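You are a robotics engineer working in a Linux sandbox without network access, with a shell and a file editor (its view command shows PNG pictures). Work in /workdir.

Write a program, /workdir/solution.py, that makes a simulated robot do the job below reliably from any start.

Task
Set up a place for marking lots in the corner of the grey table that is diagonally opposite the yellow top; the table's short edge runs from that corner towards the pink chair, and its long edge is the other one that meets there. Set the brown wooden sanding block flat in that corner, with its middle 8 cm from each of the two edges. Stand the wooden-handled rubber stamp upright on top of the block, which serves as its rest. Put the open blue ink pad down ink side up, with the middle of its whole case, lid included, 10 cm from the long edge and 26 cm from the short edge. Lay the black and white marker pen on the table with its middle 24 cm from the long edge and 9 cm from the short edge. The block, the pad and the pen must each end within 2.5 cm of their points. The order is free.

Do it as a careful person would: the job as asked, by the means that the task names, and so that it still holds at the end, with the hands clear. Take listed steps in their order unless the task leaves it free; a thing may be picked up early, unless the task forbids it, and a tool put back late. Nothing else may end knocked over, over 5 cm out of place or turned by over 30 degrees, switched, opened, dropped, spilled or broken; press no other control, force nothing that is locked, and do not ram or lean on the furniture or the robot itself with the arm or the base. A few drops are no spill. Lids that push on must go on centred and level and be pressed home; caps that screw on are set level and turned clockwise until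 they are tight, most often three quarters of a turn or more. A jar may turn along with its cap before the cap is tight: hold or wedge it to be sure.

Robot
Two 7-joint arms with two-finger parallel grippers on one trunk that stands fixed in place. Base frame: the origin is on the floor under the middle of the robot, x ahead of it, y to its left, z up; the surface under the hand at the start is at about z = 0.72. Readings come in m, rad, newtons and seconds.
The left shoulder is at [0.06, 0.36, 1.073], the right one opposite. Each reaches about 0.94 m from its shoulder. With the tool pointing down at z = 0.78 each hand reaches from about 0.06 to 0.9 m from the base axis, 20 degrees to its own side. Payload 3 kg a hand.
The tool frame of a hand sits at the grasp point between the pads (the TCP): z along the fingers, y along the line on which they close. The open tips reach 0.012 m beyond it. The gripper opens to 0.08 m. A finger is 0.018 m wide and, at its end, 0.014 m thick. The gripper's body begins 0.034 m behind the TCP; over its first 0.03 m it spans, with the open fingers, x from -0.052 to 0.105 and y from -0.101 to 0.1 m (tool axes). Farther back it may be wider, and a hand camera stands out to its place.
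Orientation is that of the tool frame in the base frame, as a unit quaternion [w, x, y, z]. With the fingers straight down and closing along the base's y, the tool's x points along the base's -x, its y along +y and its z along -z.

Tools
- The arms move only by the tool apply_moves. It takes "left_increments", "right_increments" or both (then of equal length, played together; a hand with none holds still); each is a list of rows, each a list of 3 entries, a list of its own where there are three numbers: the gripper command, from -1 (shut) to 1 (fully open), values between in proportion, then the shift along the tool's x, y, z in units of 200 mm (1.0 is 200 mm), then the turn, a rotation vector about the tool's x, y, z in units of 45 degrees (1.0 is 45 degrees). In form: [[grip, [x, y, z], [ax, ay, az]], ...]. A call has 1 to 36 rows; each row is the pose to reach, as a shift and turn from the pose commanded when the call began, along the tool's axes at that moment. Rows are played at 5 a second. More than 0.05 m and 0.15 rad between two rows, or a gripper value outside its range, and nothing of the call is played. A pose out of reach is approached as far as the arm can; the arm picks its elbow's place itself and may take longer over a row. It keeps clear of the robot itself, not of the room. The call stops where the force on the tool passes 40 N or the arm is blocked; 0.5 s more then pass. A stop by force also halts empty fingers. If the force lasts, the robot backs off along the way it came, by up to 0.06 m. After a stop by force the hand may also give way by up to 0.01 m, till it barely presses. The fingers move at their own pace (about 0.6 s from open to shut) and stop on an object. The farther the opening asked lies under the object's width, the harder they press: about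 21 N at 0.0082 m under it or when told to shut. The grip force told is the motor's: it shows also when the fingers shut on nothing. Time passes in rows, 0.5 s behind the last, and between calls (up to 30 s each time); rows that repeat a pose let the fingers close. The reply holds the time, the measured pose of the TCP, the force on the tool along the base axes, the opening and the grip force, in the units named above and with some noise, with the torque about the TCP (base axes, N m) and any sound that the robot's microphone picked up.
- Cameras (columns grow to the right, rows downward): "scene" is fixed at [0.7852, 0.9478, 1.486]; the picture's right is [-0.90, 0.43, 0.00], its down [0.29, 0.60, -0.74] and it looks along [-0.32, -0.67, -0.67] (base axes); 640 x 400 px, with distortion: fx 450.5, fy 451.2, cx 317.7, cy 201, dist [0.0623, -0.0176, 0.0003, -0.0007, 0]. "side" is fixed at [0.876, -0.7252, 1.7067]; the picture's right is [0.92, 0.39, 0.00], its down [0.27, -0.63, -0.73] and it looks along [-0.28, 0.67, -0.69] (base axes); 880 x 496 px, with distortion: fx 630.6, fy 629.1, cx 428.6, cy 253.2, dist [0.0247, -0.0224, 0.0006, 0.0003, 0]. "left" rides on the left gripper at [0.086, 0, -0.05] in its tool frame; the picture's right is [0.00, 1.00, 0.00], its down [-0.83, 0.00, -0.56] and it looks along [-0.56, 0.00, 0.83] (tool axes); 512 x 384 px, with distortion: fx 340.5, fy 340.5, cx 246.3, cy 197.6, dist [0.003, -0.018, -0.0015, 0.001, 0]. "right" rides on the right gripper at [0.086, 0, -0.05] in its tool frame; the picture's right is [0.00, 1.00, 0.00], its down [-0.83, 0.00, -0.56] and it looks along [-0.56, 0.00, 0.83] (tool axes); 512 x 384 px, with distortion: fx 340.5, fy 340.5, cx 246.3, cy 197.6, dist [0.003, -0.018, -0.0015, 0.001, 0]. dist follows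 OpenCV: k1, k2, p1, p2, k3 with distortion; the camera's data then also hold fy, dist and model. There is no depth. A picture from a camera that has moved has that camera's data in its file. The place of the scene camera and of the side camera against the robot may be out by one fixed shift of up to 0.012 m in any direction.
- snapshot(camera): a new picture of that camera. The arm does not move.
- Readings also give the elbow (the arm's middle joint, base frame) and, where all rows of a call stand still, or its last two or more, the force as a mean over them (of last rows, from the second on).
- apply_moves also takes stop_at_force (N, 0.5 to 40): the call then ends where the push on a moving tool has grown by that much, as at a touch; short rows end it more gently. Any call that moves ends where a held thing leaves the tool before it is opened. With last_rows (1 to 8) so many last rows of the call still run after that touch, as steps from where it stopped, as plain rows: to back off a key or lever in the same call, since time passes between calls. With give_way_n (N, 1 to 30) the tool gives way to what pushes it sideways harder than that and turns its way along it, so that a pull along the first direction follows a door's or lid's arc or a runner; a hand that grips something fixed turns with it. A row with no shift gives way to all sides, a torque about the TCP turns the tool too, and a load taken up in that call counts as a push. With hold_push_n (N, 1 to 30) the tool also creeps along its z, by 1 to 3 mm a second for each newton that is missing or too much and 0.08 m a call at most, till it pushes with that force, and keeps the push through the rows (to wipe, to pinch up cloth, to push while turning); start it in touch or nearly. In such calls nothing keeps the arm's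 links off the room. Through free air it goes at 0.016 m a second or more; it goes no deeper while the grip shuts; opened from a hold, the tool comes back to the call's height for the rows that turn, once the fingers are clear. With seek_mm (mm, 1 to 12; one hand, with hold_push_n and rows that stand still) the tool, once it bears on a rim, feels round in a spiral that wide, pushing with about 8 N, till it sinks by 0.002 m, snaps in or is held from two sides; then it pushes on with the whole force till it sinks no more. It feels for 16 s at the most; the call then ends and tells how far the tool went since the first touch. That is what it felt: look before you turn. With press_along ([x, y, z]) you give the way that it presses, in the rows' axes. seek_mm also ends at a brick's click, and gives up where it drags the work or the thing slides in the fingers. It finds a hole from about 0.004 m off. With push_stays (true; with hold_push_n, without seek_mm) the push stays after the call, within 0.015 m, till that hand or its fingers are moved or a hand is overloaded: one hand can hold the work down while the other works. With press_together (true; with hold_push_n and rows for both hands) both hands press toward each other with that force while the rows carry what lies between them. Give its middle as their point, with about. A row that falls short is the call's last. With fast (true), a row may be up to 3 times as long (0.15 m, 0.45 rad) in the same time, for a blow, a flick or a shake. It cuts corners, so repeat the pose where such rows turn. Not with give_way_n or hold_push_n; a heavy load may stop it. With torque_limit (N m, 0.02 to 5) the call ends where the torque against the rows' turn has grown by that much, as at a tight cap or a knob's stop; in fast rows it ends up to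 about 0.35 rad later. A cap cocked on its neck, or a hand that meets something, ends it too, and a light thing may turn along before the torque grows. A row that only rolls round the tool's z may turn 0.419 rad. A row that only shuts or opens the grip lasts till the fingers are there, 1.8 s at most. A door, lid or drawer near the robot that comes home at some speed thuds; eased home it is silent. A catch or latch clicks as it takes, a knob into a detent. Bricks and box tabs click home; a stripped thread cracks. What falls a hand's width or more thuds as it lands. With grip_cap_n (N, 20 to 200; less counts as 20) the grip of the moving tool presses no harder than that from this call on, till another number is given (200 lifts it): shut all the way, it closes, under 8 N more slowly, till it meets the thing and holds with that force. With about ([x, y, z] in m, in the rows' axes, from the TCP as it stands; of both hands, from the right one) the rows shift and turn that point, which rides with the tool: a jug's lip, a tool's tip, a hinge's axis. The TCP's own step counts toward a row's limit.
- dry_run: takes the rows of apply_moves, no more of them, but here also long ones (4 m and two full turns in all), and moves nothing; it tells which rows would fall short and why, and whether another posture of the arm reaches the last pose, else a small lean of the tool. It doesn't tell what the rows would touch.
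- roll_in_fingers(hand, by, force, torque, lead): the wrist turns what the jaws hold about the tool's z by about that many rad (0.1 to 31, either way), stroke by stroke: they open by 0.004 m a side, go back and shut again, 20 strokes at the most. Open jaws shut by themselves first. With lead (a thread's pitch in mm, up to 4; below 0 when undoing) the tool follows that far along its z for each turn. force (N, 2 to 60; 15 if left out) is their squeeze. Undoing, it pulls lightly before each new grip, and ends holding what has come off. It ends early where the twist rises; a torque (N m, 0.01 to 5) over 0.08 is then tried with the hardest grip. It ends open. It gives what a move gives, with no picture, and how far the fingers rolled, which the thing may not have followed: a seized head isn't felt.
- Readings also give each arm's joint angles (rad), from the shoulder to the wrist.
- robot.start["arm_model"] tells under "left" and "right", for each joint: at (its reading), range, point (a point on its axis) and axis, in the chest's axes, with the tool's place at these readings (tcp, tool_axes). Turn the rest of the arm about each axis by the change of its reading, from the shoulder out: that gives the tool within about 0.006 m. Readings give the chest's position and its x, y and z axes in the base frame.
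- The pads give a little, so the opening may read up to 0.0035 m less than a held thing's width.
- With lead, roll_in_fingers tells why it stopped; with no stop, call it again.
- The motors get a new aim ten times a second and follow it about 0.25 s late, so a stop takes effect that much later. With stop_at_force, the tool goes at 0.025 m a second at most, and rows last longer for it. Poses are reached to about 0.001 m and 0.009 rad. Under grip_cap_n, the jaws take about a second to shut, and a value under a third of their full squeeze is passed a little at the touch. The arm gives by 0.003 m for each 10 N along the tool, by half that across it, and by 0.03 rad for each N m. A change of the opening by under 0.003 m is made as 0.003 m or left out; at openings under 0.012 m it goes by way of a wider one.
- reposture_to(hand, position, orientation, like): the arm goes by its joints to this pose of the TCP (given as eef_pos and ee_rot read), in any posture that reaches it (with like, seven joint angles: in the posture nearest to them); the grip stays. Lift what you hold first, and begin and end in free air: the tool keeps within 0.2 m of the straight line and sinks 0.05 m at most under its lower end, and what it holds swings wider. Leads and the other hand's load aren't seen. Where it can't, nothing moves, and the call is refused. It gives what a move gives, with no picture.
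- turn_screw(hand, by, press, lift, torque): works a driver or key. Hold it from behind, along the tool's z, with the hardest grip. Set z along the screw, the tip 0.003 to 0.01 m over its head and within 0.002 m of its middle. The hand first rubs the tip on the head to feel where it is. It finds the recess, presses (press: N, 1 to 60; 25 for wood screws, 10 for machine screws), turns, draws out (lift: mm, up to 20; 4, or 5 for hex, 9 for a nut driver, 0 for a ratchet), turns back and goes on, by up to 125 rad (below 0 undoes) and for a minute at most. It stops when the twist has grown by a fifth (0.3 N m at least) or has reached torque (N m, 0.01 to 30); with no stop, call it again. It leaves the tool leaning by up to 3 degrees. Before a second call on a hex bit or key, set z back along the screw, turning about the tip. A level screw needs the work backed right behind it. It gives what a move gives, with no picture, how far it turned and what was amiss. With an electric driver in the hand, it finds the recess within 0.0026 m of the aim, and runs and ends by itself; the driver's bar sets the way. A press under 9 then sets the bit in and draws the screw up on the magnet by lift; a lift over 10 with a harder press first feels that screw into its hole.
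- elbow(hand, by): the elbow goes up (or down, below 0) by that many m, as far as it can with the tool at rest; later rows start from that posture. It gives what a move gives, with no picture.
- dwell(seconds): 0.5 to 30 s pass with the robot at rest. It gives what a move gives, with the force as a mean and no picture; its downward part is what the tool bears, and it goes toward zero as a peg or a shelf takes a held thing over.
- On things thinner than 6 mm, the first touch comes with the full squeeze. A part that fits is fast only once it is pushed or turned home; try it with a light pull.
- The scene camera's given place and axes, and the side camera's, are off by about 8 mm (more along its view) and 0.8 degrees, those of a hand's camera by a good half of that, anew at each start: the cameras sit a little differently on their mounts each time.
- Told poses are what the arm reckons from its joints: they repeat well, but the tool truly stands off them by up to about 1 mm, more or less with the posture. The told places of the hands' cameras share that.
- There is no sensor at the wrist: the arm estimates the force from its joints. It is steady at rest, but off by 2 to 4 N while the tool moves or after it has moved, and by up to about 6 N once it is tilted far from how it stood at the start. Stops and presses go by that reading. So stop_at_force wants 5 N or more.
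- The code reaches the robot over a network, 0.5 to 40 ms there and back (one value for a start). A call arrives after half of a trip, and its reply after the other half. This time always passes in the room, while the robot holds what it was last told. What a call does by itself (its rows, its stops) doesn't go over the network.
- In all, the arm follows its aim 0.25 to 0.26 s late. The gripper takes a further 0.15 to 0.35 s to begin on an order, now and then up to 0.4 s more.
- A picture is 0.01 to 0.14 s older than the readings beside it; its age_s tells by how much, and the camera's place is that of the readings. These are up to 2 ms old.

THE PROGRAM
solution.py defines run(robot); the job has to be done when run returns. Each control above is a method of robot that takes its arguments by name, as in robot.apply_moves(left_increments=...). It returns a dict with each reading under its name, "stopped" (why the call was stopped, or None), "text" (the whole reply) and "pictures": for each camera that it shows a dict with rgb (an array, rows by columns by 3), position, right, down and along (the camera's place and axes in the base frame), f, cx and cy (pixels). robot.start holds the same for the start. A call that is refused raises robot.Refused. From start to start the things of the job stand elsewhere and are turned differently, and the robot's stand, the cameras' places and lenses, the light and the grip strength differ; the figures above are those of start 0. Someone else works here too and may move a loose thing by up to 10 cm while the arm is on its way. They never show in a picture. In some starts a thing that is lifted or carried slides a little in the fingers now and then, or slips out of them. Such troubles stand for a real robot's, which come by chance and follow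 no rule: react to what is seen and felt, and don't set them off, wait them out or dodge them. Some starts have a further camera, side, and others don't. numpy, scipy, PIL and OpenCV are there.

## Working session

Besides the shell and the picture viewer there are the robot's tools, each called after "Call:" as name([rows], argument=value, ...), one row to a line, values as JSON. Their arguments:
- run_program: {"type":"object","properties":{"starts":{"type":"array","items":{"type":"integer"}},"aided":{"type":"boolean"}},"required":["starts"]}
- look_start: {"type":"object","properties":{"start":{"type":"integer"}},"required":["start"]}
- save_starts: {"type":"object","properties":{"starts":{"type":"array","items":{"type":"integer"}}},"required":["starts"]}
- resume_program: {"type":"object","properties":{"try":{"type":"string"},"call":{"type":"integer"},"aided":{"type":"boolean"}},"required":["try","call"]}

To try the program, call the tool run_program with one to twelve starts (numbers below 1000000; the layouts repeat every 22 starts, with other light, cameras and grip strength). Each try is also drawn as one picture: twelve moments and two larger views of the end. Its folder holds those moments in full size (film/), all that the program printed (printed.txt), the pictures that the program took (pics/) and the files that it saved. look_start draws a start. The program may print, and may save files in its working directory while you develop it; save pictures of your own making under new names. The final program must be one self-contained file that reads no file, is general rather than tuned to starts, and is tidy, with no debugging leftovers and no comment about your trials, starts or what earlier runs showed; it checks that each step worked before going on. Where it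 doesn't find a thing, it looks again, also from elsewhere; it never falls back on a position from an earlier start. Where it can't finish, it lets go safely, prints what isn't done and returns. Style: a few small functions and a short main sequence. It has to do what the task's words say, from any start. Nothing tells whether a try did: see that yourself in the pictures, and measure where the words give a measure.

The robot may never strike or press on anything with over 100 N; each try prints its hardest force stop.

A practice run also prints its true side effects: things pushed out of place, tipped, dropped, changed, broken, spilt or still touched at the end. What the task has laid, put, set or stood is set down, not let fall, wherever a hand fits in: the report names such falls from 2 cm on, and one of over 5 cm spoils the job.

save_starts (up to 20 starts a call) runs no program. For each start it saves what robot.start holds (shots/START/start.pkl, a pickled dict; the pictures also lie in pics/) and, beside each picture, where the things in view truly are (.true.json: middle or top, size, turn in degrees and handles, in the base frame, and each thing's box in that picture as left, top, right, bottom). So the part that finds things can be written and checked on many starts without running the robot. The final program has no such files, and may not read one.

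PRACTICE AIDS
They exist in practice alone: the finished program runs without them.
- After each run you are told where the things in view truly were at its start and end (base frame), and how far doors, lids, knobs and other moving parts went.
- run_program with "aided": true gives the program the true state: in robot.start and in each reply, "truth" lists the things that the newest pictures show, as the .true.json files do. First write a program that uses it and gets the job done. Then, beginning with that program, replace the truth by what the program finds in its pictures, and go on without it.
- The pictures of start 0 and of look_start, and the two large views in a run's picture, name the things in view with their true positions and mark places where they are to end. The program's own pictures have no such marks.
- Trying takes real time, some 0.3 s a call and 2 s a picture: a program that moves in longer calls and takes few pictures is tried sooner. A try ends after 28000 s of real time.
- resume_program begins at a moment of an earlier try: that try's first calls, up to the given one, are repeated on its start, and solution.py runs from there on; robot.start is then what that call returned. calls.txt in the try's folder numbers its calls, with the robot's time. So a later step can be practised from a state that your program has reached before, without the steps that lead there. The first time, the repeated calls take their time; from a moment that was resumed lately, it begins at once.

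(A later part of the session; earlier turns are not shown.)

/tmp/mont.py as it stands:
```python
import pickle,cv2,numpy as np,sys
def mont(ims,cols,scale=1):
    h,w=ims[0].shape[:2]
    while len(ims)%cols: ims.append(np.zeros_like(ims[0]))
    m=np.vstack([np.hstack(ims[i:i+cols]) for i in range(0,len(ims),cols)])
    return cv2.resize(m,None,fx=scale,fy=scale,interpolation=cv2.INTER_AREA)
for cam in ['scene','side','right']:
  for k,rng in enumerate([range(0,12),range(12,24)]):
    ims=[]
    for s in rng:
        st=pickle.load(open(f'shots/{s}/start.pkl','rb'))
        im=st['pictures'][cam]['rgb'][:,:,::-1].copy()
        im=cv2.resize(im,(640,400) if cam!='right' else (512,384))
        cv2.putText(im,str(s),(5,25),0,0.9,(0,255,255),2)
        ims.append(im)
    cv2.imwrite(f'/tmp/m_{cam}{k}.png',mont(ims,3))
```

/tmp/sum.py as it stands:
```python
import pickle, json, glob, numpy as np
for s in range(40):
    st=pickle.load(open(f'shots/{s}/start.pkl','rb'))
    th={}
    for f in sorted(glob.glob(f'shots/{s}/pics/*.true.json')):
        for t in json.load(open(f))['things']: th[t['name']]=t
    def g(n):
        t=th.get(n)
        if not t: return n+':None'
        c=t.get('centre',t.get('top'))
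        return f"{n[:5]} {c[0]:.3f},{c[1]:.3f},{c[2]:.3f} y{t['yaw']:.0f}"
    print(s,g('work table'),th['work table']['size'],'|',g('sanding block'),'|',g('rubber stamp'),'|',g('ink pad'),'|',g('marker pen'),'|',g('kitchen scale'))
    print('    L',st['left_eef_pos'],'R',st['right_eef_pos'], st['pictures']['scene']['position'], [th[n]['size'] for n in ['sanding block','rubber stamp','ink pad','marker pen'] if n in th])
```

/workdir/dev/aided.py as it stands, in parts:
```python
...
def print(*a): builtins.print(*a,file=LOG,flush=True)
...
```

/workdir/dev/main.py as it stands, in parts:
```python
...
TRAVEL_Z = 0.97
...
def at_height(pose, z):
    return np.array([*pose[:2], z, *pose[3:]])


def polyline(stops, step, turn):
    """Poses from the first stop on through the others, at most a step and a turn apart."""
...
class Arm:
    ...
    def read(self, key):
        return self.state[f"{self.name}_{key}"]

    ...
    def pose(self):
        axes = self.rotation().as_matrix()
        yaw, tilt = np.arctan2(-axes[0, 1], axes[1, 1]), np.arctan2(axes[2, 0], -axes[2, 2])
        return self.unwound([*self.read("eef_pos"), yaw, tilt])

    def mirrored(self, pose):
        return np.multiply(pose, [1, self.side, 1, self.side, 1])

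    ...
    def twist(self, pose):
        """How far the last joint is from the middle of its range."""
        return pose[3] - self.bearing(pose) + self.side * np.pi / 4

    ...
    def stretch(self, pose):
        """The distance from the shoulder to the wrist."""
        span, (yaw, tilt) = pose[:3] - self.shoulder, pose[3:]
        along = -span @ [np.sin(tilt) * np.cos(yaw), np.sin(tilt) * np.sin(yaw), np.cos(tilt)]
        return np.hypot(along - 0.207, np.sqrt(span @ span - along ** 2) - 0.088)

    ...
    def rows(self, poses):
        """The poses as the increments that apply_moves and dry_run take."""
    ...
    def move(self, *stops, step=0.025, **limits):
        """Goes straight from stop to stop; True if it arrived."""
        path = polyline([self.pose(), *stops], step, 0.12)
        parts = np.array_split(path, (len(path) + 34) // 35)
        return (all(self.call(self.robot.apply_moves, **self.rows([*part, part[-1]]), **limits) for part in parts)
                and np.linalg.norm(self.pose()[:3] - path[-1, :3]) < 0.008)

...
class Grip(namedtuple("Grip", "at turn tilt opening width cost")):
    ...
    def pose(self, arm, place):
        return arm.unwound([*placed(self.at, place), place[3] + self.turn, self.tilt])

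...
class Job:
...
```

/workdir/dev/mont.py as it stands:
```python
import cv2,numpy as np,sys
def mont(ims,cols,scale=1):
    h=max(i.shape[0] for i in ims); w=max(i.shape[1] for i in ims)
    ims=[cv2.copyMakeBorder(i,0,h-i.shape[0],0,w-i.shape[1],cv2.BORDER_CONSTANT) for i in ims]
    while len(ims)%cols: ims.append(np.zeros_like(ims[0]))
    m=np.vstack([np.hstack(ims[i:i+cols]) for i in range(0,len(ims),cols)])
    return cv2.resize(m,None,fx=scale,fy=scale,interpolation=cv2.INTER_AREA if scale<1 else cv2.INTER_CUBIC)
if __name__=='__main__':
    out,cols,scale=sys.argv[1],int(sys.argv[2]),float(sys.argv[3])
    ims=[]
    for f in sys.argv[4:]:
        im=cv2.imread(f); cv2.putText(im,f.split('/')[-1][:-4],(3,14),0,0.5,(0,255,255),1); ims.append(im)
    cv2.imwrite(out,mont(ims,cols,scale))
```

Call:
run_program(starts=[107,63,85,129,151,173], aided=true)

```text
start 107: the program ran to its end; ended at 362 s after 193 calls; force stops 0; side effects: none; picture: runs/029_start107/film.png
truly, at the start (base frame, m): sanding block middle [0.367, 0.425, 0.735], turned -145.0 degrees; work table top [0.578, 0.24, 0.72], turned 180.0 degrees; ink pad middle [0.26, -0.031, 0.728], turned 180.0 degrees; marker pen middle [0.535, -0.189, 0.729], turned 180.0 degrees; rubber stamp middle [0.619, -0.299, 0.759], turned 86.0 degrees; kitchen scale middle [0.595, 0.035, 0.729], turned -90.0 degrees; kitchen scale tare button middle [0.509, -0.02, 0.739], slid to -0.0 (shut 0.0, open 0.002); lot card middle [0.685, -0.285, 0.72], turned -90.0 degrees; metal scoop middle [0.825, 0.115, 0.741], turned -176.0 degrees; lid middle [0.835, 0.005, 0.779], turned 180.0 degrees; sample box middle [0.835, 0.005, 0.75], turned 180.0 degrees; cord lock middle [0.785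, -0.27, 0.73], turned -74.0 degrees; cord lock middle [0.784, -0.233, 0.73], turned -112.0 degrees; test drawcord middle [0.82, -0.077, 0.721]; storage box middle [0.693, 0.495, 0.788], turned -174.0 degrees; red cord lock plunger middle [0.801, -0.209, 0.73], slid to -0.0 (shut 0.0, open 0.003)
truly, at the end (base frame, m): sanding block middle [0.29, -0.285, 0.735], turned 180.0 degrees; work table top [0.578, 0.24, 0.72], turned 180.0 degrees; ink pad middle [0.312, -0.106, 0.728], turned 180.0 degrees; marker pen middle [0.45, -0.274, 0.729], turned 180.0 degrees; rubber stamp middle [0.287, -0.284, 0.789], turned 177.0 degrees; storage box middle [0.693, 0.495, 0.788], turned -174.0 degrees
truly, parts that move: kitchen scale tare button slides from 0 (shut) to 2 (open) mm: -0 at the start, -0 to -0 on the way, -0 at the end; red cord lock plunger slides from 0 (shut) to 3 (open) mm: -0 at the start, -0 to -0 on the way, -0 at the end; white cord lock plunger slides from 0 (shut) to 3 (open) mm: -0 at the start, -0 to -0 on the way, -0 at the end; green cord lock plunger slides from 0 (shut) to 3 (open) mm: -0 at the start, -0 to -0 on the way, -0 at the end
Done: all four things are in their places.

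start 63: the program ran to its end; ended at 409 s after 219 calls; force stops 0; side effects: none; picture: runs/029_start63/film.png
truly, at the start (base frame, m): sanding block middle [0.367, 0.425, 0.735], turned -145.0 degrees; work table top [0.578, 0.24, 0.72], turned 180.0 degrees; ink pad middle [0.26, -0.031, 0.728], turned 180.0 degrees; marker pen middle [0.535, -0.189, 0.729], turned 180.0 degrees; rubber stamp middle [0.619, -0.299, 0.759], turned 86.0 degrees; kitchen scale middle [0.595, 0.035, 0.729], turned -90.0 degrees; lot card middle [0.685, -0.285, 0.72], turned -90.0 degrees; storage box middle [0.693, 0.495, 0.788], turned -174.0 degrees; metal scoop middle [0.825, 0.115, 0.741], turned -176.0 degrees; kitchen scale tare button middle [0.509, -0.02, 0.739], slid to -0.0 (shut 0.0, open 0.002); red cord lock plunger middle [0.781, -0.24, 0.73], slid to -0.0 (shut 0.0, open 0.003); cord lock middle [0.785, -0.27, 0.73], turned -74.0 degrees; cord lock middle [0.784, -0.233, 0.73], turned -112.0 degrees; white cord lock plunger middle [0.787, -0.277, 0.73], slid to -0.0 (shut 0.0, open 0.003); lid middle [0.835, 0.005, 0.779], turned 180.0 degrees; red cord lock plunger middle [0.801, -0.209, 0.73], slid to -0.0 (shut 0.0, open 0.003)
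truly, at the end (base frame, m): sanding block middle [0.292, -0.285, 0.735], turned 180.0 degrees; work table top [0.578, 0.24, 0.72], turned 180.0 degrees; ink pad middle [0.314, -0.105, 0.728], turned -180.0 degrees; marker pen middle [0.451, -0.274, 0.729], turned 180.0 degrees; rubber stamp middle [0.294, -0.285, 0.789], turned -179.0 degrees; storage box middle [0.693, 0.495, 0.788], turned -174.0 degrees
truly, parts that move: kitchen scale tare button slides from 0 (shut) to 2 (open) mm: -0 at the start, -0 to -0 on the way, -0 at the end; red cord lock plunger slides from 0 (shut) to 3 (open) mm: -0 at the start, -0 to -0 on the way, -0 at the end; white cord lock plunger slides from 0 (shut) to 3 (open) mm: -0 at the start, -0 to -0 on the way, -0 at the end; green cord lock plunger slides from 0 (shut) to 3 (open) mm: -0 at the start, -0 to -0 on the way, -0 at the end
Done: all four things are in their places.

start 85: the program ran to its end; ended at 313 s after 198 calls; force stops 0; side effects: none; picture: runs/029_start85/film.png
truly, at the start (base frame, m): sanding block middle [0.367, 0.425, 0.735], turned -145.0 degrees; work table top [0.578, 0.24, 0.72], turned -180.0 degrees; ink pad middle [0.26, -0.031, 0.728], turned -180.0 degrees; marker pen middle [0.535, -0.189, 0.729], turned -180.0 degrees; rubber stamp middle [0.619, -0.299, 0.759], turned 86.0 degrees; kitchen scale middle [0.595, 0.035, 0.729], turned -90.0 degrees; kitchen scale tare button middle [0.509, -0.02, 0.739], slid to -0.0 (shut 0.0, open 0.002); lot card middle [0.685, -0.285, 0.72], turned -90.0 degrees; storage box middle [0.693, 0.495, 0.788], turned -174.0 degrees; metal scoop middle [0.825, 0.115, 0.741], turned -176.0 degrees; lid middle [0.835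, 0.005, 0.779], turned -180.0 degrees; red cord lock plunger middle [0.781, -0.24, 0.73], slid to -0.0 (shut 0.0, open 0.003); cord lock middle [0.785, -0.27, 0.73], turned -74.0 degrees; cord lock middle [0.784, -0.233, 0.73], turned -112.0 degrees; sample box middle [0.835, 0.005, 0.75], turned -180.0 degrees; red cord lock plunger middle [0.801, -0.209, 0.73], slid to -0.0 (shut 0.0, open 0.003)
truly, at the end (base frame, m): sanding block middle [0.292, -0.286, 0.735], turned -179.0 degrees; work table top [0.578, 0.24, 0.72], turned -180.0 degrees; ink pad middle [0.314, -0.106, 0.728], turned -179.0 degrees; marker pen middle [0.452, -0.275, 0.729], turned 180.0 degrees; rubber stamp middle [0.619, -0.299, 0.759], turned 86.0 degrees; storage box middle [0.693, 0.495, 0.788], turned -174.0 degrees
truly, parts that move: kitchen scale tare button slides from 0 (shut) to 2 (open) mm: -0 at the start, -0 to -0 on the way, -0 at the end; red cord lock plunger slides from 0 (shut) to 3 (open) mm: -0 at the start, -0 to -0 on the way, -0 at the end; white cord lock plunger slides from 0 (shut) to 3 (open) mm: -0 at the start, -0 to -0 on the way, -0 at the end; green cord lock plunger slides from 0 (shut) to 3 (open) mm: -0 at the start, -0 to -0 on the way, -0 at the end; black cord lock plunger slides from 0 (shut) to 3 (open) mm: -0 at the start, -0 to -0 on the way, -0 at the end; burred cord lock plunger slides from 0 (shut) to 3 (open) mm: -0 at the start, -0 to -0 on the way, -0 at the end
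Not done: the pen was not found.
Not done: the block was not found.
Not done: the stamp is not in its place.

start 129: the program ran to its end; ended at 365 s after 224 calls; force stops 0; side effects: none; picture: runs/029_start129/film.png
truly, at the start (base frame, m): sanding block middle [0.367, 0.425, 0.735], turned -145.0 degrees; work table top [0.578, 0.24, 0.72], turned 180.0 degrees; ink pad middle [0.26, -0.031, 0.728], turned 180.0 degrees; marker pen middle [0.535, -0.189, 0.729], turned 180.0 degrees; rubber stamp middle [0.619, -0.299, 0.759], turned 86.0 degrees; kitchen scale middle [0.595, 0.035, 0.729], turned -90.0 degrees; kitchen scale tare button middle [0.509, -0.02, 0.739], slid to -0.0 (shut 0.0, open 0.002); lot card middle [0.685, -0.285, 0.72], turned -90.0 degrees; red cord lock plunger middle [0.781, -0.24, 0.73], slid to -0.0 (shut 0.0, open 0.003); lid middle [0.835, 0.005, 0.779], turned 180.0 degrees; cord lock middle [0.784, -0.233, 0.73], turned -112.0 degrees; cord lock middle [0.785, -0.27, 0.73], turned -74.0 degrees; metal scoop middle [0.825, 0.115, 0.741], turned -176.0 degrees; red cord lock plunger middle [0.801, -0.209, 0.73], slid to -0.0 (shut 0.0, open 0.003); white cord lock plunger middle [0.81, -0.238, 0.73], slid to -0.0 (shut 0.0, open 0.003); cord lock middle [0.807, -0.204, 0.73], turned -139.0 degrees
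truly, at the end (base frame, m): sanding block middle [0.289, -0.287, 0.735], turned 179.0 degrees; ink pad middle [0.311, -0.108, 0.728], turned 180.0 degrees; marker pen middle [0.451, -0.28, 0.729], turned 0.0 degrees; rubber stamp middle [0.619, -0.299, 0.759], turned 86.0 degrees; storage box middle [0.693, 0.495, 0.788], turned -174.0 degrees
truly, parts that move: kitchen scale tare button slides from 0 (shut) to 2 (open) mm: -0 at the start, -0 to -0 on the way, -0 at the end; red cord lock plunger slides from 0 (shut) to 3 (open) mm: -0 at the start, -0 to -0 on the way, -0 at the end; white cord lock plunger slides from 0 (shut) to 3 (open) mm: -0 at the start, -0 to -0 on the way, -0 at the end; green cord lock plunger slides from 0 (shut) to 3 (open) mm: -0 at the start, -0 to -0 on the way, -0 at the end; black cord lock plunger slides from 0 (shut) to 3 (open) mm: -0 at the start, -0 to -0 on the way, -0 at the end; burred cord lock plunger slides from 0 (shut) to 3 (open) mm: -0 at the start, -0 to -0 on the way, -0 at the end
Not done: the pen was not found.
Not done: the block was not found.
Not done: the stamp is not in its place.

start 151: the program ran to its end; ended at 362 s after 192 calls; force stops 0; side effects: none; picture: runs/029_start151/film.png
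truly, at the start (base frame, m): sanding block middle [0.367, 0.425, 0.735], turned -145.0 degrees; work table top [0.578, 0.24, 0.72], turned 180.0 degrees; ink pad middle [0.26, -0.031, 0.728], turned 180.0 degrees; marker pen middle [0.535, -0.189, 0.729], turned 180.0 degrees; rubber stamp middle [0.619, -0.299, 0.759], turned 86.0 degrees; lot card middle [0.685, -0.285, 0.72], turned -90.0 degrees; kitchen scale middle [0.595, 0.035, 0.729], turned -90.0 degrees; white cord lock plunger middle [0.787, -0.277, 0.73], slid to -0.0 (shut 0.0, open 0.003); cord lock middle [0.785, -0.27, 0.73], turned -74.0 degrees; red cord lock plunger middle [0.781, -0.24, 0.73], slid to -0.0 (shut 0.0, open 0.003); cord lock middle [0.784, -0.233, 0.73], turned -112.0 degrees; kitchen scale tare button middle [0.509, -0.02, 0.739], slid to -0.0 (shut 0.0, open 0.002); cord lock middle [0.809, -0.298, 0.73], turned -20.0 degrees; cord lock middle [0.812, -0.264, 0.73], turned -38.0 degrees; white cord lock plunger middle [0.81, -0.238, 0.73], slid to -0.0 (shut 0.0, open 0.003); red cord lock plunger middle [0.801, -0.209, 0.73], slid to -0.0 (shut 0.0, open 0.003)
truly, at the end (base frame, m): sanding block middle [0.29, -0.287, 0.735], turned 179.0 degrees; work table top [0.578, 0.24, 0.72], turned 180.0 degrees; ink pad middle [0.308, -0.106, 0.728], turned -180.0 degrees; marker pen middle [0.445, -0.276, 0.729], turned 180.0 degrees; rubber stamp middle [0.285, -0.287, 0.789], turned 177.0 degrees; storage box middle [0.693, 0.495, 0.788], turned -174.0 degrees
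truly, parts that move: white cord lock plunger slides from 0 (shut) to 3 (open) mm: -0 at the start, -0 to -0 on the way, -0 at the end; red cord lock plunger slides from 0 (shut) to 3 (open) mm: -0 at the start, -0 to -0 on the way, -0 at the end; kitchen scale tare button slides from 0 (shut) to 2 (open) mm: -0 at the start, -0 to -0 on the way, -0 at the end; green cord lock plunger slides from 0 (shut) to 3 (open) mm: -0 at the start, -0 to -0 on the way, -0 at the end
Done: all four things are in their places.

start 173: the program ran to its end; ended at 372 s after 193 calls; force stops 0; side effects: none; picture: runs/029_start173/film.png
truly, at the start (base frame, m): sanding block middle [0.367, 0.425, 0.735], turned -145.0 degrees; work table top [0.578, 0.24, 0.72], turned 180.0 degrees; ink pad middle [0.26, -0.031, 0.728], turned 180.0 degrees; marker pen middle [0.535, -0.189, 0.729], turned 180.0 degrees; rubber stamp middle [0.619, -0.299, 0.759], turned 86.0 degrees; kitchen scale middle [0.595, 0.035, 0.729], turned -90.0 degrees; kitchen scale tare button middle [0.509, -0.02, 0.739], slid to -0.0 (shut 0.0, open 0.002); metal scoop middle [0.825, 0.115, 0.741], turned -176.0 degrees; lid middle [0.835, 0.005, 0.779], turned 180.0 degrees; lot card middle [0.685, -0.285, 0.72], turned -90.0 degrees; storage box middle [0.693, 0.495, 0.788], turned -174.0 degrees; sample box middle [0.835, 0.005, 0.75], turned 180.0 degrees; test drawcord middle [0.82, -0.077, 0.721]; cord lock middle [0.785, -0.27, 0.73], turned -74.0 degrees; cord lock middle [0.784, -0.233, 0.73], turned -112.0 degrees; test drawcord middle [0.82, -0.107, 0.721]
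truly, at the end (base frame, m): sanding block middle [0.292, -0.284, 0.735], turned 180.0 degrees; work table top [0.578, 0.24, 0.72], turned 180.0 degrees; ink pad middle [0.315, -0.105, 0.728], turned 180.0 degrees; marker pen middle [0.451, -0.274, 0.729], turned 180.0 degrees; rubber stamp middle [0.294, -0.282, 0.789], turned 180.0 degrees; storage box middle [0.693, 0.495, 0.788], turned -174.0 degrees
truly, parts that move: kitchen scale tare button slides from 0 (shut) to 2 (open) mm: -0 at the start, -0 to -0 on the way, -0 at the end; red cord lock plunger slides from 0 (shut) to 3 (open) mm: -0 at the start, -0 to -0 on the way, -0 at the end; white cord lock plunger slides from 0 (shut) to 3 (open) mm: -0 at the start, -0 to -0 on the way, -0 at the end; green cord lock plunger slides from 0 (shut) to 3 (open) mm: -0 at the start, -0 to -0 on the way, -0 at the end
Done: all four things are in their places.
```

```bash
cd /workdir && python dev/sum.py 029 | head -6 | cut -c1-400; for s in 85 129; do echo == $s; grep -vE "^  [ST] " runs/029_start$s/log.txt | tail -32 | cut -c1-200; done; echo; head -30 runs/028_start107/log.txt | cut -c1-200; head -12 runs/028_start107/calls.txt; sed -n 68,80p runs/028_start107/calls.txt
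```

```text
029_start63 T5 pen(r) !!moved pen(r) pad(l) block(l) block(r t15) stamp(r t15) | [] {pen: 1, block: 1, pad: 5, stamp: 2}
029_start85 T5 pen(r) pad(l) block(l) block(r) + | [pen, block, stamp] {pad: 6}
029_start107 T4 pen(r) pad(l) block(l) block(r t15) stamp(r t15) | [] {pen: 4, block: 3, pad: 4, stamp: 1}
029_start129 T2 pen(r) !!moved pen(r t30) pad(l) block(l) block(r) + | [pen, block, stamp] {pad: 5}
029_start151 T6 pen(r) pad(l) block(l) block(r t15) stamp(r t15) | [] {pen: 5, block: 2, pad: 2, stamp: 2}
029_start173 T6 pen(r) pad(l) block(l) block(r t15) stamp(r t15) | [] {pen: 2, block: 1, pad: 5, stamp: 3}
== 85
survey 5.2 #0
  table [ 0.214 -0.365] [5.4, 5.4, 5.4] [[253.61, 292.87, 0.103], [240.015, 304.96, 0.1]]
  undone ['pen', 'block', 'pad', 'stamp'] {}
take pen right [0.005 0.    0.014] tilt 0.0 [ 0.53 -0.19  0.97 -0.    0.  ] 32.1
  shut 0.0155 OK 52.2
  carry to [ 0.449 -0.275  0.734  0.     0.   ] n 7 lift 0.016
  shut 0.0155 OK 56.2
  lower left 0.0060 [1. 0. 1.]
survey 65.2 #9
  undone ['block', 'pad', 'stamp'] {'pen': 2}
take pad left [ 0.    -0.035  0.017] tilt 0.0 [0.26 0.   0.97 0.04 0.  ] 90.0
  shut 0.0752 OK 110.3
  carry to [ 0.314 -0.07   0.737  0.     0.   ] n 6 lift 0.016
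  shut 0.0752 OK 114.8
  lower left 0.0059 [ 1. -1.  1.]
survey 125.4 #18
  undone ['block', 'stamp'] {'pen': 2, 'pad': 5}
take block left [0.    0.    0.017] tilt 0.0 [ 0.37  0.42  0.97  0.62 -0.  ] 151.4
  shut 0.0619 OK 171.3
  carry to [ 0.564 -0.156  0.737 -0.     0.   ] n 32 lift 0.042
  shut 0.0619 OK 184.1
  lower left 0.0058 [ 3. -1.  1.]
survey 194.5 #27
  undone ['block', 'stamp'] {'pen': 2, 'pad': 5}
take block right [-0.03   0.     0.017] tilt 0.0 [ 0.6  -0.15  0.97  0.01  0.  ] 220.6
  shut 0.0623 OK 240.7
  carry to [ 0.323 -0.285  0.737  0.     0.   ] n 17 lift 0.041
  shut 0.0623 OK 248.4
  lower left 0.0058 [ 0. -1. -1.]
survey 256.8 #36
  undone ['pen', 'block', 'stamp'] {'pad': 6}
== 129
take pen right [0.005 0.    0.014] tilt 0.0 [ 0.53 -0.19  0.97  0.   -0.  ] 33.1
  !! take failed
survey 48.4 #8
  undone ['pen', 'block', 'pad', 'stamp'] {}
take pen right [0.035 0.    0.017] tilt 30.0 [ 0.56 -0.19  0.97  3.13  0.52] 73.8
  shut 0.0192 OK 93.8
  carry to [ 0.484 -0.28   0.737 -0.004  0.524] n 41 lift 0.042
  shut 0.0187 OK 107.8
  lower left 0.0104 [0. 2. 2.]
survey 119.2 #17
  undone ['block', 'pad', 'stamp'] {'pen': 2}
take pad left [ 0.    -0.035  0.017] tilt 0.0 [ 0.26  0.    0.97  0.01 -0.  ] 143.0
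  shut 0.0751 OK 163.2
  carry to [ 0.31  -0.074  0.737 -0.004  0.   ] n 6 lift 0.016
  shut 0.0751 OK 167.1
  lower left 0.0062 [-3. -1.  1.]
survey 178.0 #26
  undone ['block', 'stamp'] {'pen': 2, 'pad': 5}
take block left [0.    0.    0.017] tilt 0.0 [0.37 0.42 0.97 0.61 0.  ] 203.6
  shut 0.0619 OK 224.2
  carry to [0.368 0.092 0.737 0.    0.   ] n 18 lift 0.016
  shut 0.0619 OK 230.7
  lower left 0.0059 [-1. -0.  1.]
survey 242.1 #35
  undone ['block', 'stamp'] {'pen': 2, 'pad': 4}
take block right [0.03  0.    0.017] tilt 0.0 [ 0.4   0.09  0.97 -0.02  0.  ] 268.9
  shut 0.0621 OK 289.6
  carry to [ 0.319 -0.289  0.737 -0.004  0.   ] n 21 lift 0.042
  shut 0.0621 OK 301.0
  lower left 0.0057 [-1.  0.  0.]
survey 310.2 #44
  undone ['pen', 'block', 'stamp'] {'pad': 5}

  !! refused right [0.565, -0.6, 1.04] it found no way there; nothing moved
  !! refused right [0.565, -0.6, 1.04] it found no way there; nothing moved
survey 135.1 #0
  !! refused right [0.565, -0.6, 1.04] it found no way there; nothing moved
  !! refused right [0.565, -0.6, 1.04] it found no way there; nothing moved
  !! refused right [0.7, -0.48, 1.06] it found no way there; nothing moved
  !! refused right [0.7, -0.48, 1.06] it found no way there; nothing moved
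  !! refused right [0.5, -0.44, 1.1] it found no way there; nothing moved
  !! refused right [0.5, -0.44, 1.1] it found no way there; nothing moved
  !! refused right [0.565, -0.6, 1.04] it found no way there; nothing moved
  !! refused right [0.565, -0.6, 1.04] it found no way there; nothing moved
  S pen 0.96 [ 0.445 -0.273  0.72   3.134] err 2.6 n=5
  S block 0.35 [ 0.649 -0.301  0.72   3.075] err 359.6 n=5
  S pad 0.44 [ 0.265  0.044  0.72  -0.036] err 74.9 n=5
  S stamp 0.54 [ 0.615 -0.299  0.72   4.596] err 4.2 n=5
1 1.0 s apply_moves
2 3.7 s reposture_to
3 5.3 s reposture_to
4 7.5 s apply_moves
5 9.9 s reposture_to
6 9.9 s snapshot
7 11.8 s reposture_to
8 11.8 s snapshot
9 13.7 s reposture_to
10 13.7 s snapshot
11 17.3 s reposture_to
12 19.0 s apply_moves
68 130.5 s apply_moves
69 132.0 s apply_moves
70 132.7 s apply_moves
71 133.4 s apply_moves
72 135.1 s reposture_to
73 137.0 s apply_moves
74 137.7 s apply_moves
75 138.5 s apply_moves
76 139.2 s apply_moves
77 139.9 s apply_moves
78 140.6 s apply_moves
79 141.3 s apply_moves
80 142.1 s apply_moves
```

View /workdir/runs/029_start85/film.png

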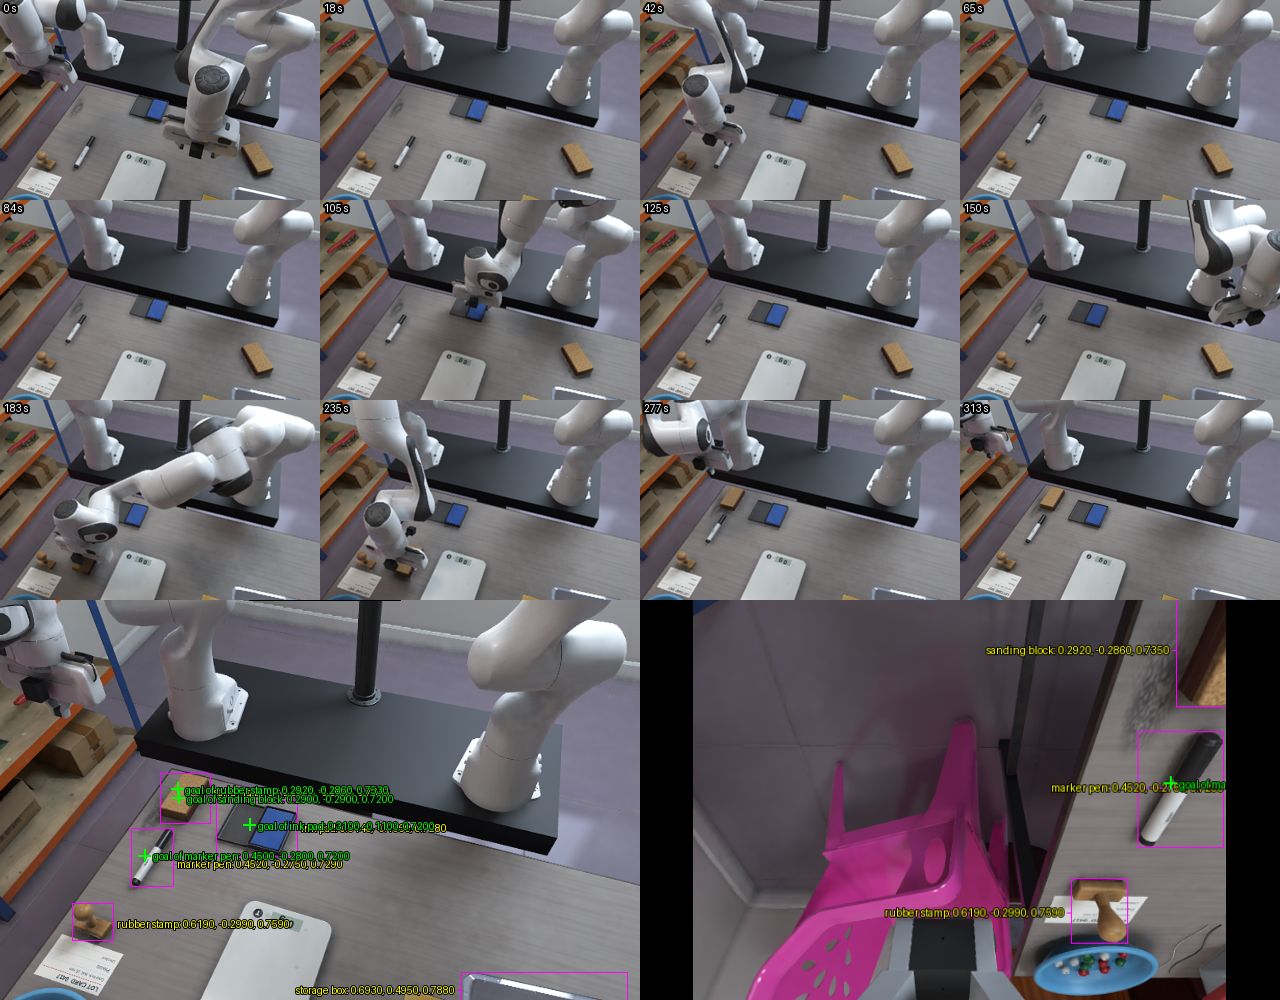

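```bash
cd /workdir && tail -20 runs/029_start85/log.txt | cut -c1-150; tail -20 runs/029_start129/log.txt | cut -c1-150; cat dev/shots.py; python dev/shots.py 4 0.62 36,37,38,39,40,41,42,43,44,45,46,47,48,49 runs/029_start85; tail -42 runs/029_start85/calls.txt | tr '\n' ';'
```

```text
  S stamp 0.53 [ 0.619 -0.298  0.72   4.636] err 0.9 n=3
  undone ['block', 'stamp'] {'pen': 2, 'pad': 5}
take block right [-0.03   0.     0.017] tilt 0.0 [ 0.6  -0.15  0.97  0.01  0.  ] 220.6
  T block 0.83 shift 2.0 [ 0.568 -0.156  0.72   3.134] err 3.0 #33
  T block 0.88 shift 1.1 [ 0.567 -0.156  0.72   3.138] err 1.9 #34
  T block 0.88 shift 0.0 [ 0.567 -0.156  0.72   3.134] err 1.9 #35
  shut 0.0623 OK 240.7
  carry to [ 0.323 -0.285  0.737  0.     0.   ] n 17 lift 0.041
  shut 0.0623 OK 248.4
  lower left 0.0058 [ 0. -1. -1.]
survey 256.8 #36
  S pen 0.39 [0.221 0.066 0.72  1.792] err 412.0 n=3
  S block 0.26 [0.64  0.336 0.72  3.194] err 712.1 n=3
  S pad 0.60 [ 0.32  -0.105  0.72   3.194] err 5.6 n=3
  S stamp 0.24 [0.609 0.349 0.72  6.237] err 648.3 n=3
  S pen 0.47 [0.863 0.807 0.72  5.263] err 1157.7 n=7
  S block 0.35 [ 0.64  -0.301  0.72   4.999] err 348.6 n=7
  S pad 0.59 [ 0.32  -0.105  0.72   3.196] err 5.5 n=7
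  S stamp 0.72 [ 0.622 -0.299  0.72   1.508] err 3.0 n=7
  undone ['pen', 'block', 'stamp'] {'pad': 6}
  S stamp 0.51 [ 0.616 -0.302  0.72   1.435] err 4.8 n=3
  undone ['block', 'stamp'] {'pen': 2, 'pad': 4}
take block right [0.03  0.    0.017] tilt 0.0 [ 0.4   0.09  0.97 -0.02  0.  ] 268.9
  T block 0.83 shift 2.4 [0.367 0.09  0.72  6.281] err 2.3 #41
  T block 0.88 shift 1.3 [0.367 0.091 0.72  6.285] err 1.0 #42
  T block 0.88 shift 0.7 [0.368 0.091 0.72  6.285] err 0.8 #43
  shut 0.0621 OK 289.6
  carry to [ 0.319 -0.289  0.737 -0.004  0.   ] n 21 lift 0.042
  shut 0.0621 OK 301.0
  lower left 0.0057 [-1.  0.  0.]
survey 310.2 #44
  S pen 0.40 [0.843 0.13  0.72  0.516] err 566.8 n=3
  S block 0.29 [0.644 0.315 0.72  4.64 ] err 698.4 n=3
  S pad 0.47 [ 0.311 -0.114  0.72   3.15 ] err 5.8 n=3
  S stamp 0.19 [0.66  0.344 0.72  2.157] err 644.3 n=3
  S pen 0.41 [ 0.874 -0.182  0.72   2.622] err 433.8 n=7
  S block 0.32 [ 0.628 -0.305  0.72   1.685] err 339.0 n=7
  S pad 0.47 [ 0.31  -0.114  0.72   3.15 ] err 5.8 n=7
  S stamp 0.59 [ 0.615 -0.302  0.72   4.626] err 5.0 n=7
  undone ['pen', 'block', 'stamp'] {'pad': 5}
import pickle,sys,cv2,numpy as np
sys.path.insert(0,'dev')
from mont import mont
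def load(d):
    L=pickle.load(open(d+'/shots.pkl','rb'))
    for e in L: e['pic']['rgb']=cv2.imdecode(e['pic']['rgb'],1)
    return L
if __name__=='__main__':
    cols,scale,sel=int(sys.argv[1]),float(sys.argv[2]),sys.argv[3]; ims=[]
    for d in sys.argv[4:]:
        L=load(d)
        for i in ([i for i,e in enumerate(L) if e['tag']==sel] if sel.isalpha() else eval(sel)):
            e=L[i]; im=e['pic']['rgb'][:,:,::-1].copy(); cv2.putText(im,f"{d[5:]} {i} {e['tag']} {e['arm']}",(3,20),0,0.7,(0,255,255),2); ims.append(im)
    cv2.imwrite('tmp/a.png',mont(ims,cols,scale))
157 279.8 s reposture_to;158 279.8 s snapshot;159 281.7 s reposture_to;160 281.7 s snapshot;161 283.0 s reposture_to;162 283.0 s snapshot;163 285.9 s reposture_to;164 287.1 s apply_moves;165 287.8 s apply_moves;166 288.5 s apply_moves;167 289.2 s apply_moves;168 289.9 s apply_moves;169 290.7 s apply_moves;170 291.4 s apply_moves;171 292.1 s apply_moves;172 292.8 s apply_moves;173 293.5 s apply_moves;174 294.2 s apply_moves;175 296.1 s apply_moves;176 296.8 s apply_moves;177 297.6 s apply_moves;178 298.3 s apply_moves;179 299.1 s apply_moves;180 299.8 s apply_moves;181 300.6 s apply_moves;182 301.3 s apply_moves;183 302.1 s apply_moves;184 302.8 s apply_moves;185 303.5 s apply_moves;186 304.2 s apply_moves;187 305.0 s apply_moves;188 305.7 s apply_moves;189 306.4 s apply_moves;190 307.2 s apply_moves;191 308.0 s apply_moves;192 308.7 s apply_moves;193 309.4 s apply_moves;194 310.1 s apply_moves;195 311.0 s apply_moves;196 311.7 s apply_moves;197 312.4 s apply_moves;198 313.1 s apply_moves;Traceback (most recent call last):
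  File "/workdir/dev/shots.py", line 13, in <module>
    e=L[i]; im=e['pic']['rgb'][:,:,::-1].copy(); cv2.putText(im,f"{d[5:]} {i} {e['tag']} {e['arm']}",(3,20),0,0.7,(0,255,255),2); ims.append(im)
      ~^^^
IndexError: list index out of range
```

View /workdir/tmp/a.png

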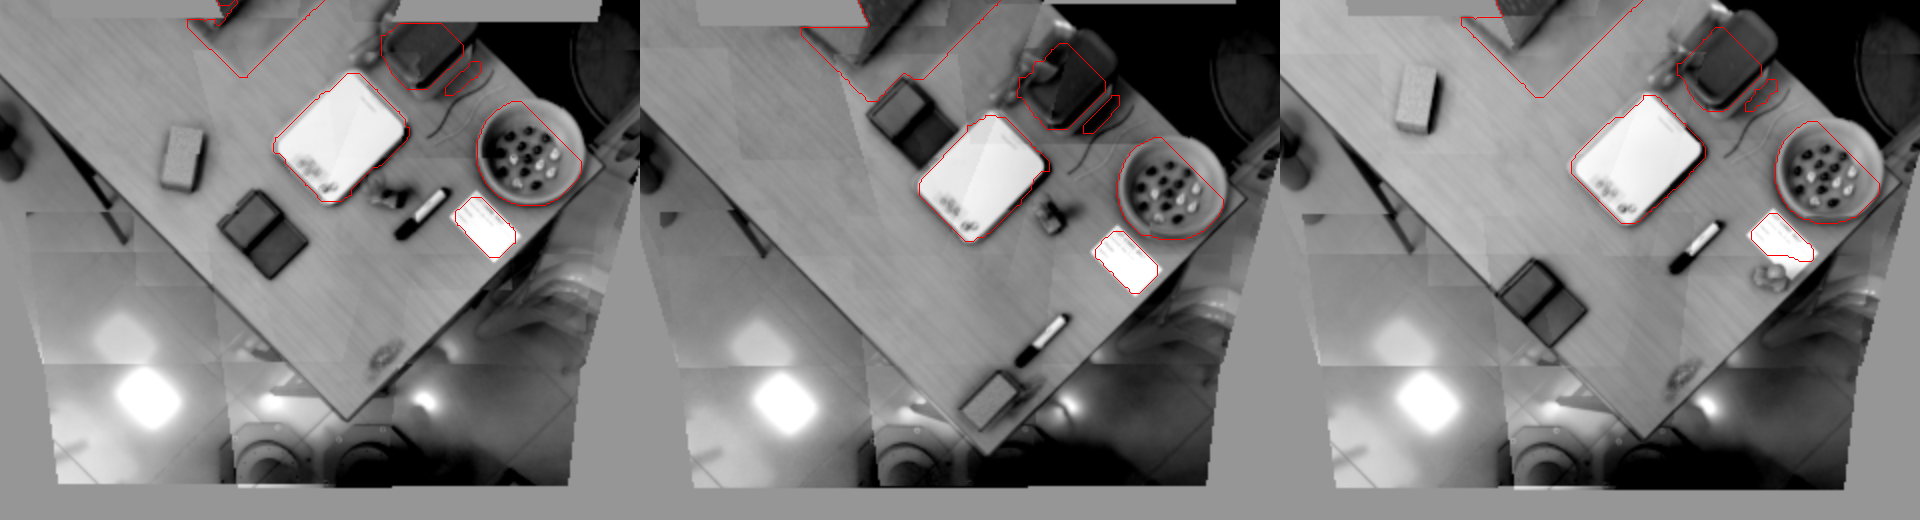

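```bash
cd /workdir && sed -n 122,142p runs/029_start85/calls.txt | tr '\n' ';'; cat dev/main.py > solution.py; cat >> solution.py <<'EOF'


def run(robot):
    job = Job(robot)
    L, R = job.arms
    A = R if R.pose()[2] < 0.95 else L
    def show(tag):
        t = A.state["text"]
        print(tag, A.pose().round(3), "tw %.2f st %.3f" % (A.twist(A.pose()), A.stretch(A.pose())), np.round(A.read("joint angles"), 2), np.round(A.read("elbow"), 2), A.state["stopped"], [l[:250] for l in t.splitlines() if "reach" in l])
    show("start")
    above = at_height(A.pose(), TRAVEL_Z)
    print(robot.dry_run(**A.rows(polyline([A.pose(), above], 0.05, 1)))["text"])
    print(A.move(above)); show("rise")
    print(A.move(above + A.mirrored([0, 0.15, 0, 0, 0]))); show("slant")
    print(A.move(above + A.mirrored([0.15, 0, 0, 0, 0]))); show("ahead")
EOF
```

```text
122 220.6 s apply_moves;123 220.6 s snapshot;124 229.9 s apply_moves;125 230.0 s snapshot;126 234.6 s apply_moves;127 234.6 s snapshot;128 239.1 s apply_moves;129 240.7 s apply_moves;130 241.9 s apply_moves;131 247.4 s apply_moves;132 248.4 s apply_moves;133 251.6 s apply_moves;134 252.5 s apply_moves;135 256.1 s apply_moves;136 256.8 s apply_moves;137 257.7 s apply_moves;138 260.1 s reposture_to;139 260.1 s snapshot;140 262.0 s reposture_to;141 262.0 s snapshot;142 263.9 s reposture_to;
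```

Call:
resume_program(try="runs/029_start85", call=134)

```text
start 85: the program ran to its end; ended at 258 s after 4 calls; force stops 0; side effects: none; picture: runs/030_start85/film.png
truly, at the start (base frame, m): sanding block middle [0.367, 0.425, 0.735], turned -145.0 degrees; work table top [0.578, 0.24, 0.72], turned -180.0 degrees; ink pad middle [0.26, -0.031, 0.728], turned -180.0 degrees; marker pen middle [0.535, -0.189, 0.729], turned -180.0 degrees; rubber stamp middle [0.619, -0.299, 0.759], turned 86.0 degrees; kitchen scale middle [0.595, 0.035, 0.729], turned -90.0 degrees; kitchen scale tare button middle [0.509, -0.02, 0.739], slid to -0.0 (shut 0.0, open 0.002); lot card middle [0.685, -0.285, 0.72], turned -90.0 degrees; storage box middle [0.693, 0.495, 0.788], turned -174.0 degrees; metal scoop middle [0.825, 0.115, 0.741], turned -176.0 degrees; lid middle [0.835, 0.005, 0.779], turned -180.0 degrees; red cord lock plunger middle [0.781, -0.24, 0.73], slid to -0.0 (shut 0.0, open 0.003); cord lock middle [0.785, -0.27, 0.73], turned -74.0 degrees; cord lock middle [0.784, -0.233, 0.73], turned -112.0 degrees; sample box middle [0.835, 0.005, 0.75], turned -180.0 degrees; red cord lock plunger middle [0.801, -0.209, 0.73], slid to -0.0 (shut 0.0, open 0.003)
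truly, at the end (base frame, m): sanding block middle [0.292, -0.286, 0.735], turned -179.0 degrees; work table top [0.578, 0.24, 0.72], turned -180.0 degrees; ink pad middle [0.314, -0.106, 0.728], turned -179.0 degrees; marker pen middle [0.452, -0.275, 0.729], turned 180.0 degrees; rubber stamp middle [0.619, -0.299, 0.759], turned 86.0 degrees; storage box middle [0.693, 0.495, 0.788], turned -174.0 degrees; kitchen scale tare button middle [0.509, -0.02, 0.739], slid to -0.0 (shut 0.0, open 0.002); lot card middle [0.685, -0.285, 0.72], turned -90.0 degrees
truly, parts that move: kitchen scale tare button slides from 0 (shut) to 2 (open) mm: -0 at the start, -0 to -0 on the way, -0 at the end; red cord lock plunger slides from 0 (shut) to 3 (open) mm: -0 at the start, -0 to -0 on the way, -0 at the end; white cord lock plunger slides from 0 (shut) to 3 (open) mm: -0 at the start, -0 to -0 on the way, -0 at the end
start [ 0.324 -0.286  0.736 -0.006 -0.004] tw -1.07 st 0.226 [ 0.25  0.38  0.04  3.    0.05 -0.24  0.24] [ 0.25 -0.31  1.34] None []
right hand would fall short: row 4, 5 (row 4: joint 5, 6 at its end (1 is at the shoulder); short by 0.025 m and 0.0 rad; another posture of the arm reaches the last pose)
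False
rise [ 0.323 -0.285  0.9   -0.002 -0.006] tw -1.07 st 0.187 [-1.2   0.15  1.58  2.58  2.85 -0.58 -2.52] [ 0.15 -0.37  1.39] None ['right hand out of reach, approached as far as the arm can: row 8 (row 8: joint 5, 6 at its end (1 is at the shoulder); short by 0.023 m and 0.0 rad)']
False
slant [ 0.322 -0.296  0.903 -0.002 -0.016] tw -1.03 st 0.183 [-1.38  0.16  1.73  2.6   2.84 -0.57 -2.54] [ 0.15 -0.38  1.39] None ['right hand out of reach, approached as far as the arm can: row 1 (row 1: joint 5, 6 at its end (1 is at the shoulder); short by 0.013 m and 0.0 rad)']
False
ahead [ 0.326 -0.296  0.904 -0.002 -0.024] tw -1.02 st 0.185 [-1.38  0.16  1.73  2.59  2.84 -0.57 -2.54] [ 0.15 -0.38  1.39] None ['right hand out of reach, approached as far as the arm can: row 1 (row 1: joint 5, 6 at its end (1 is at the shoulder); short by 0.02 m and 0.0 rad)']
```

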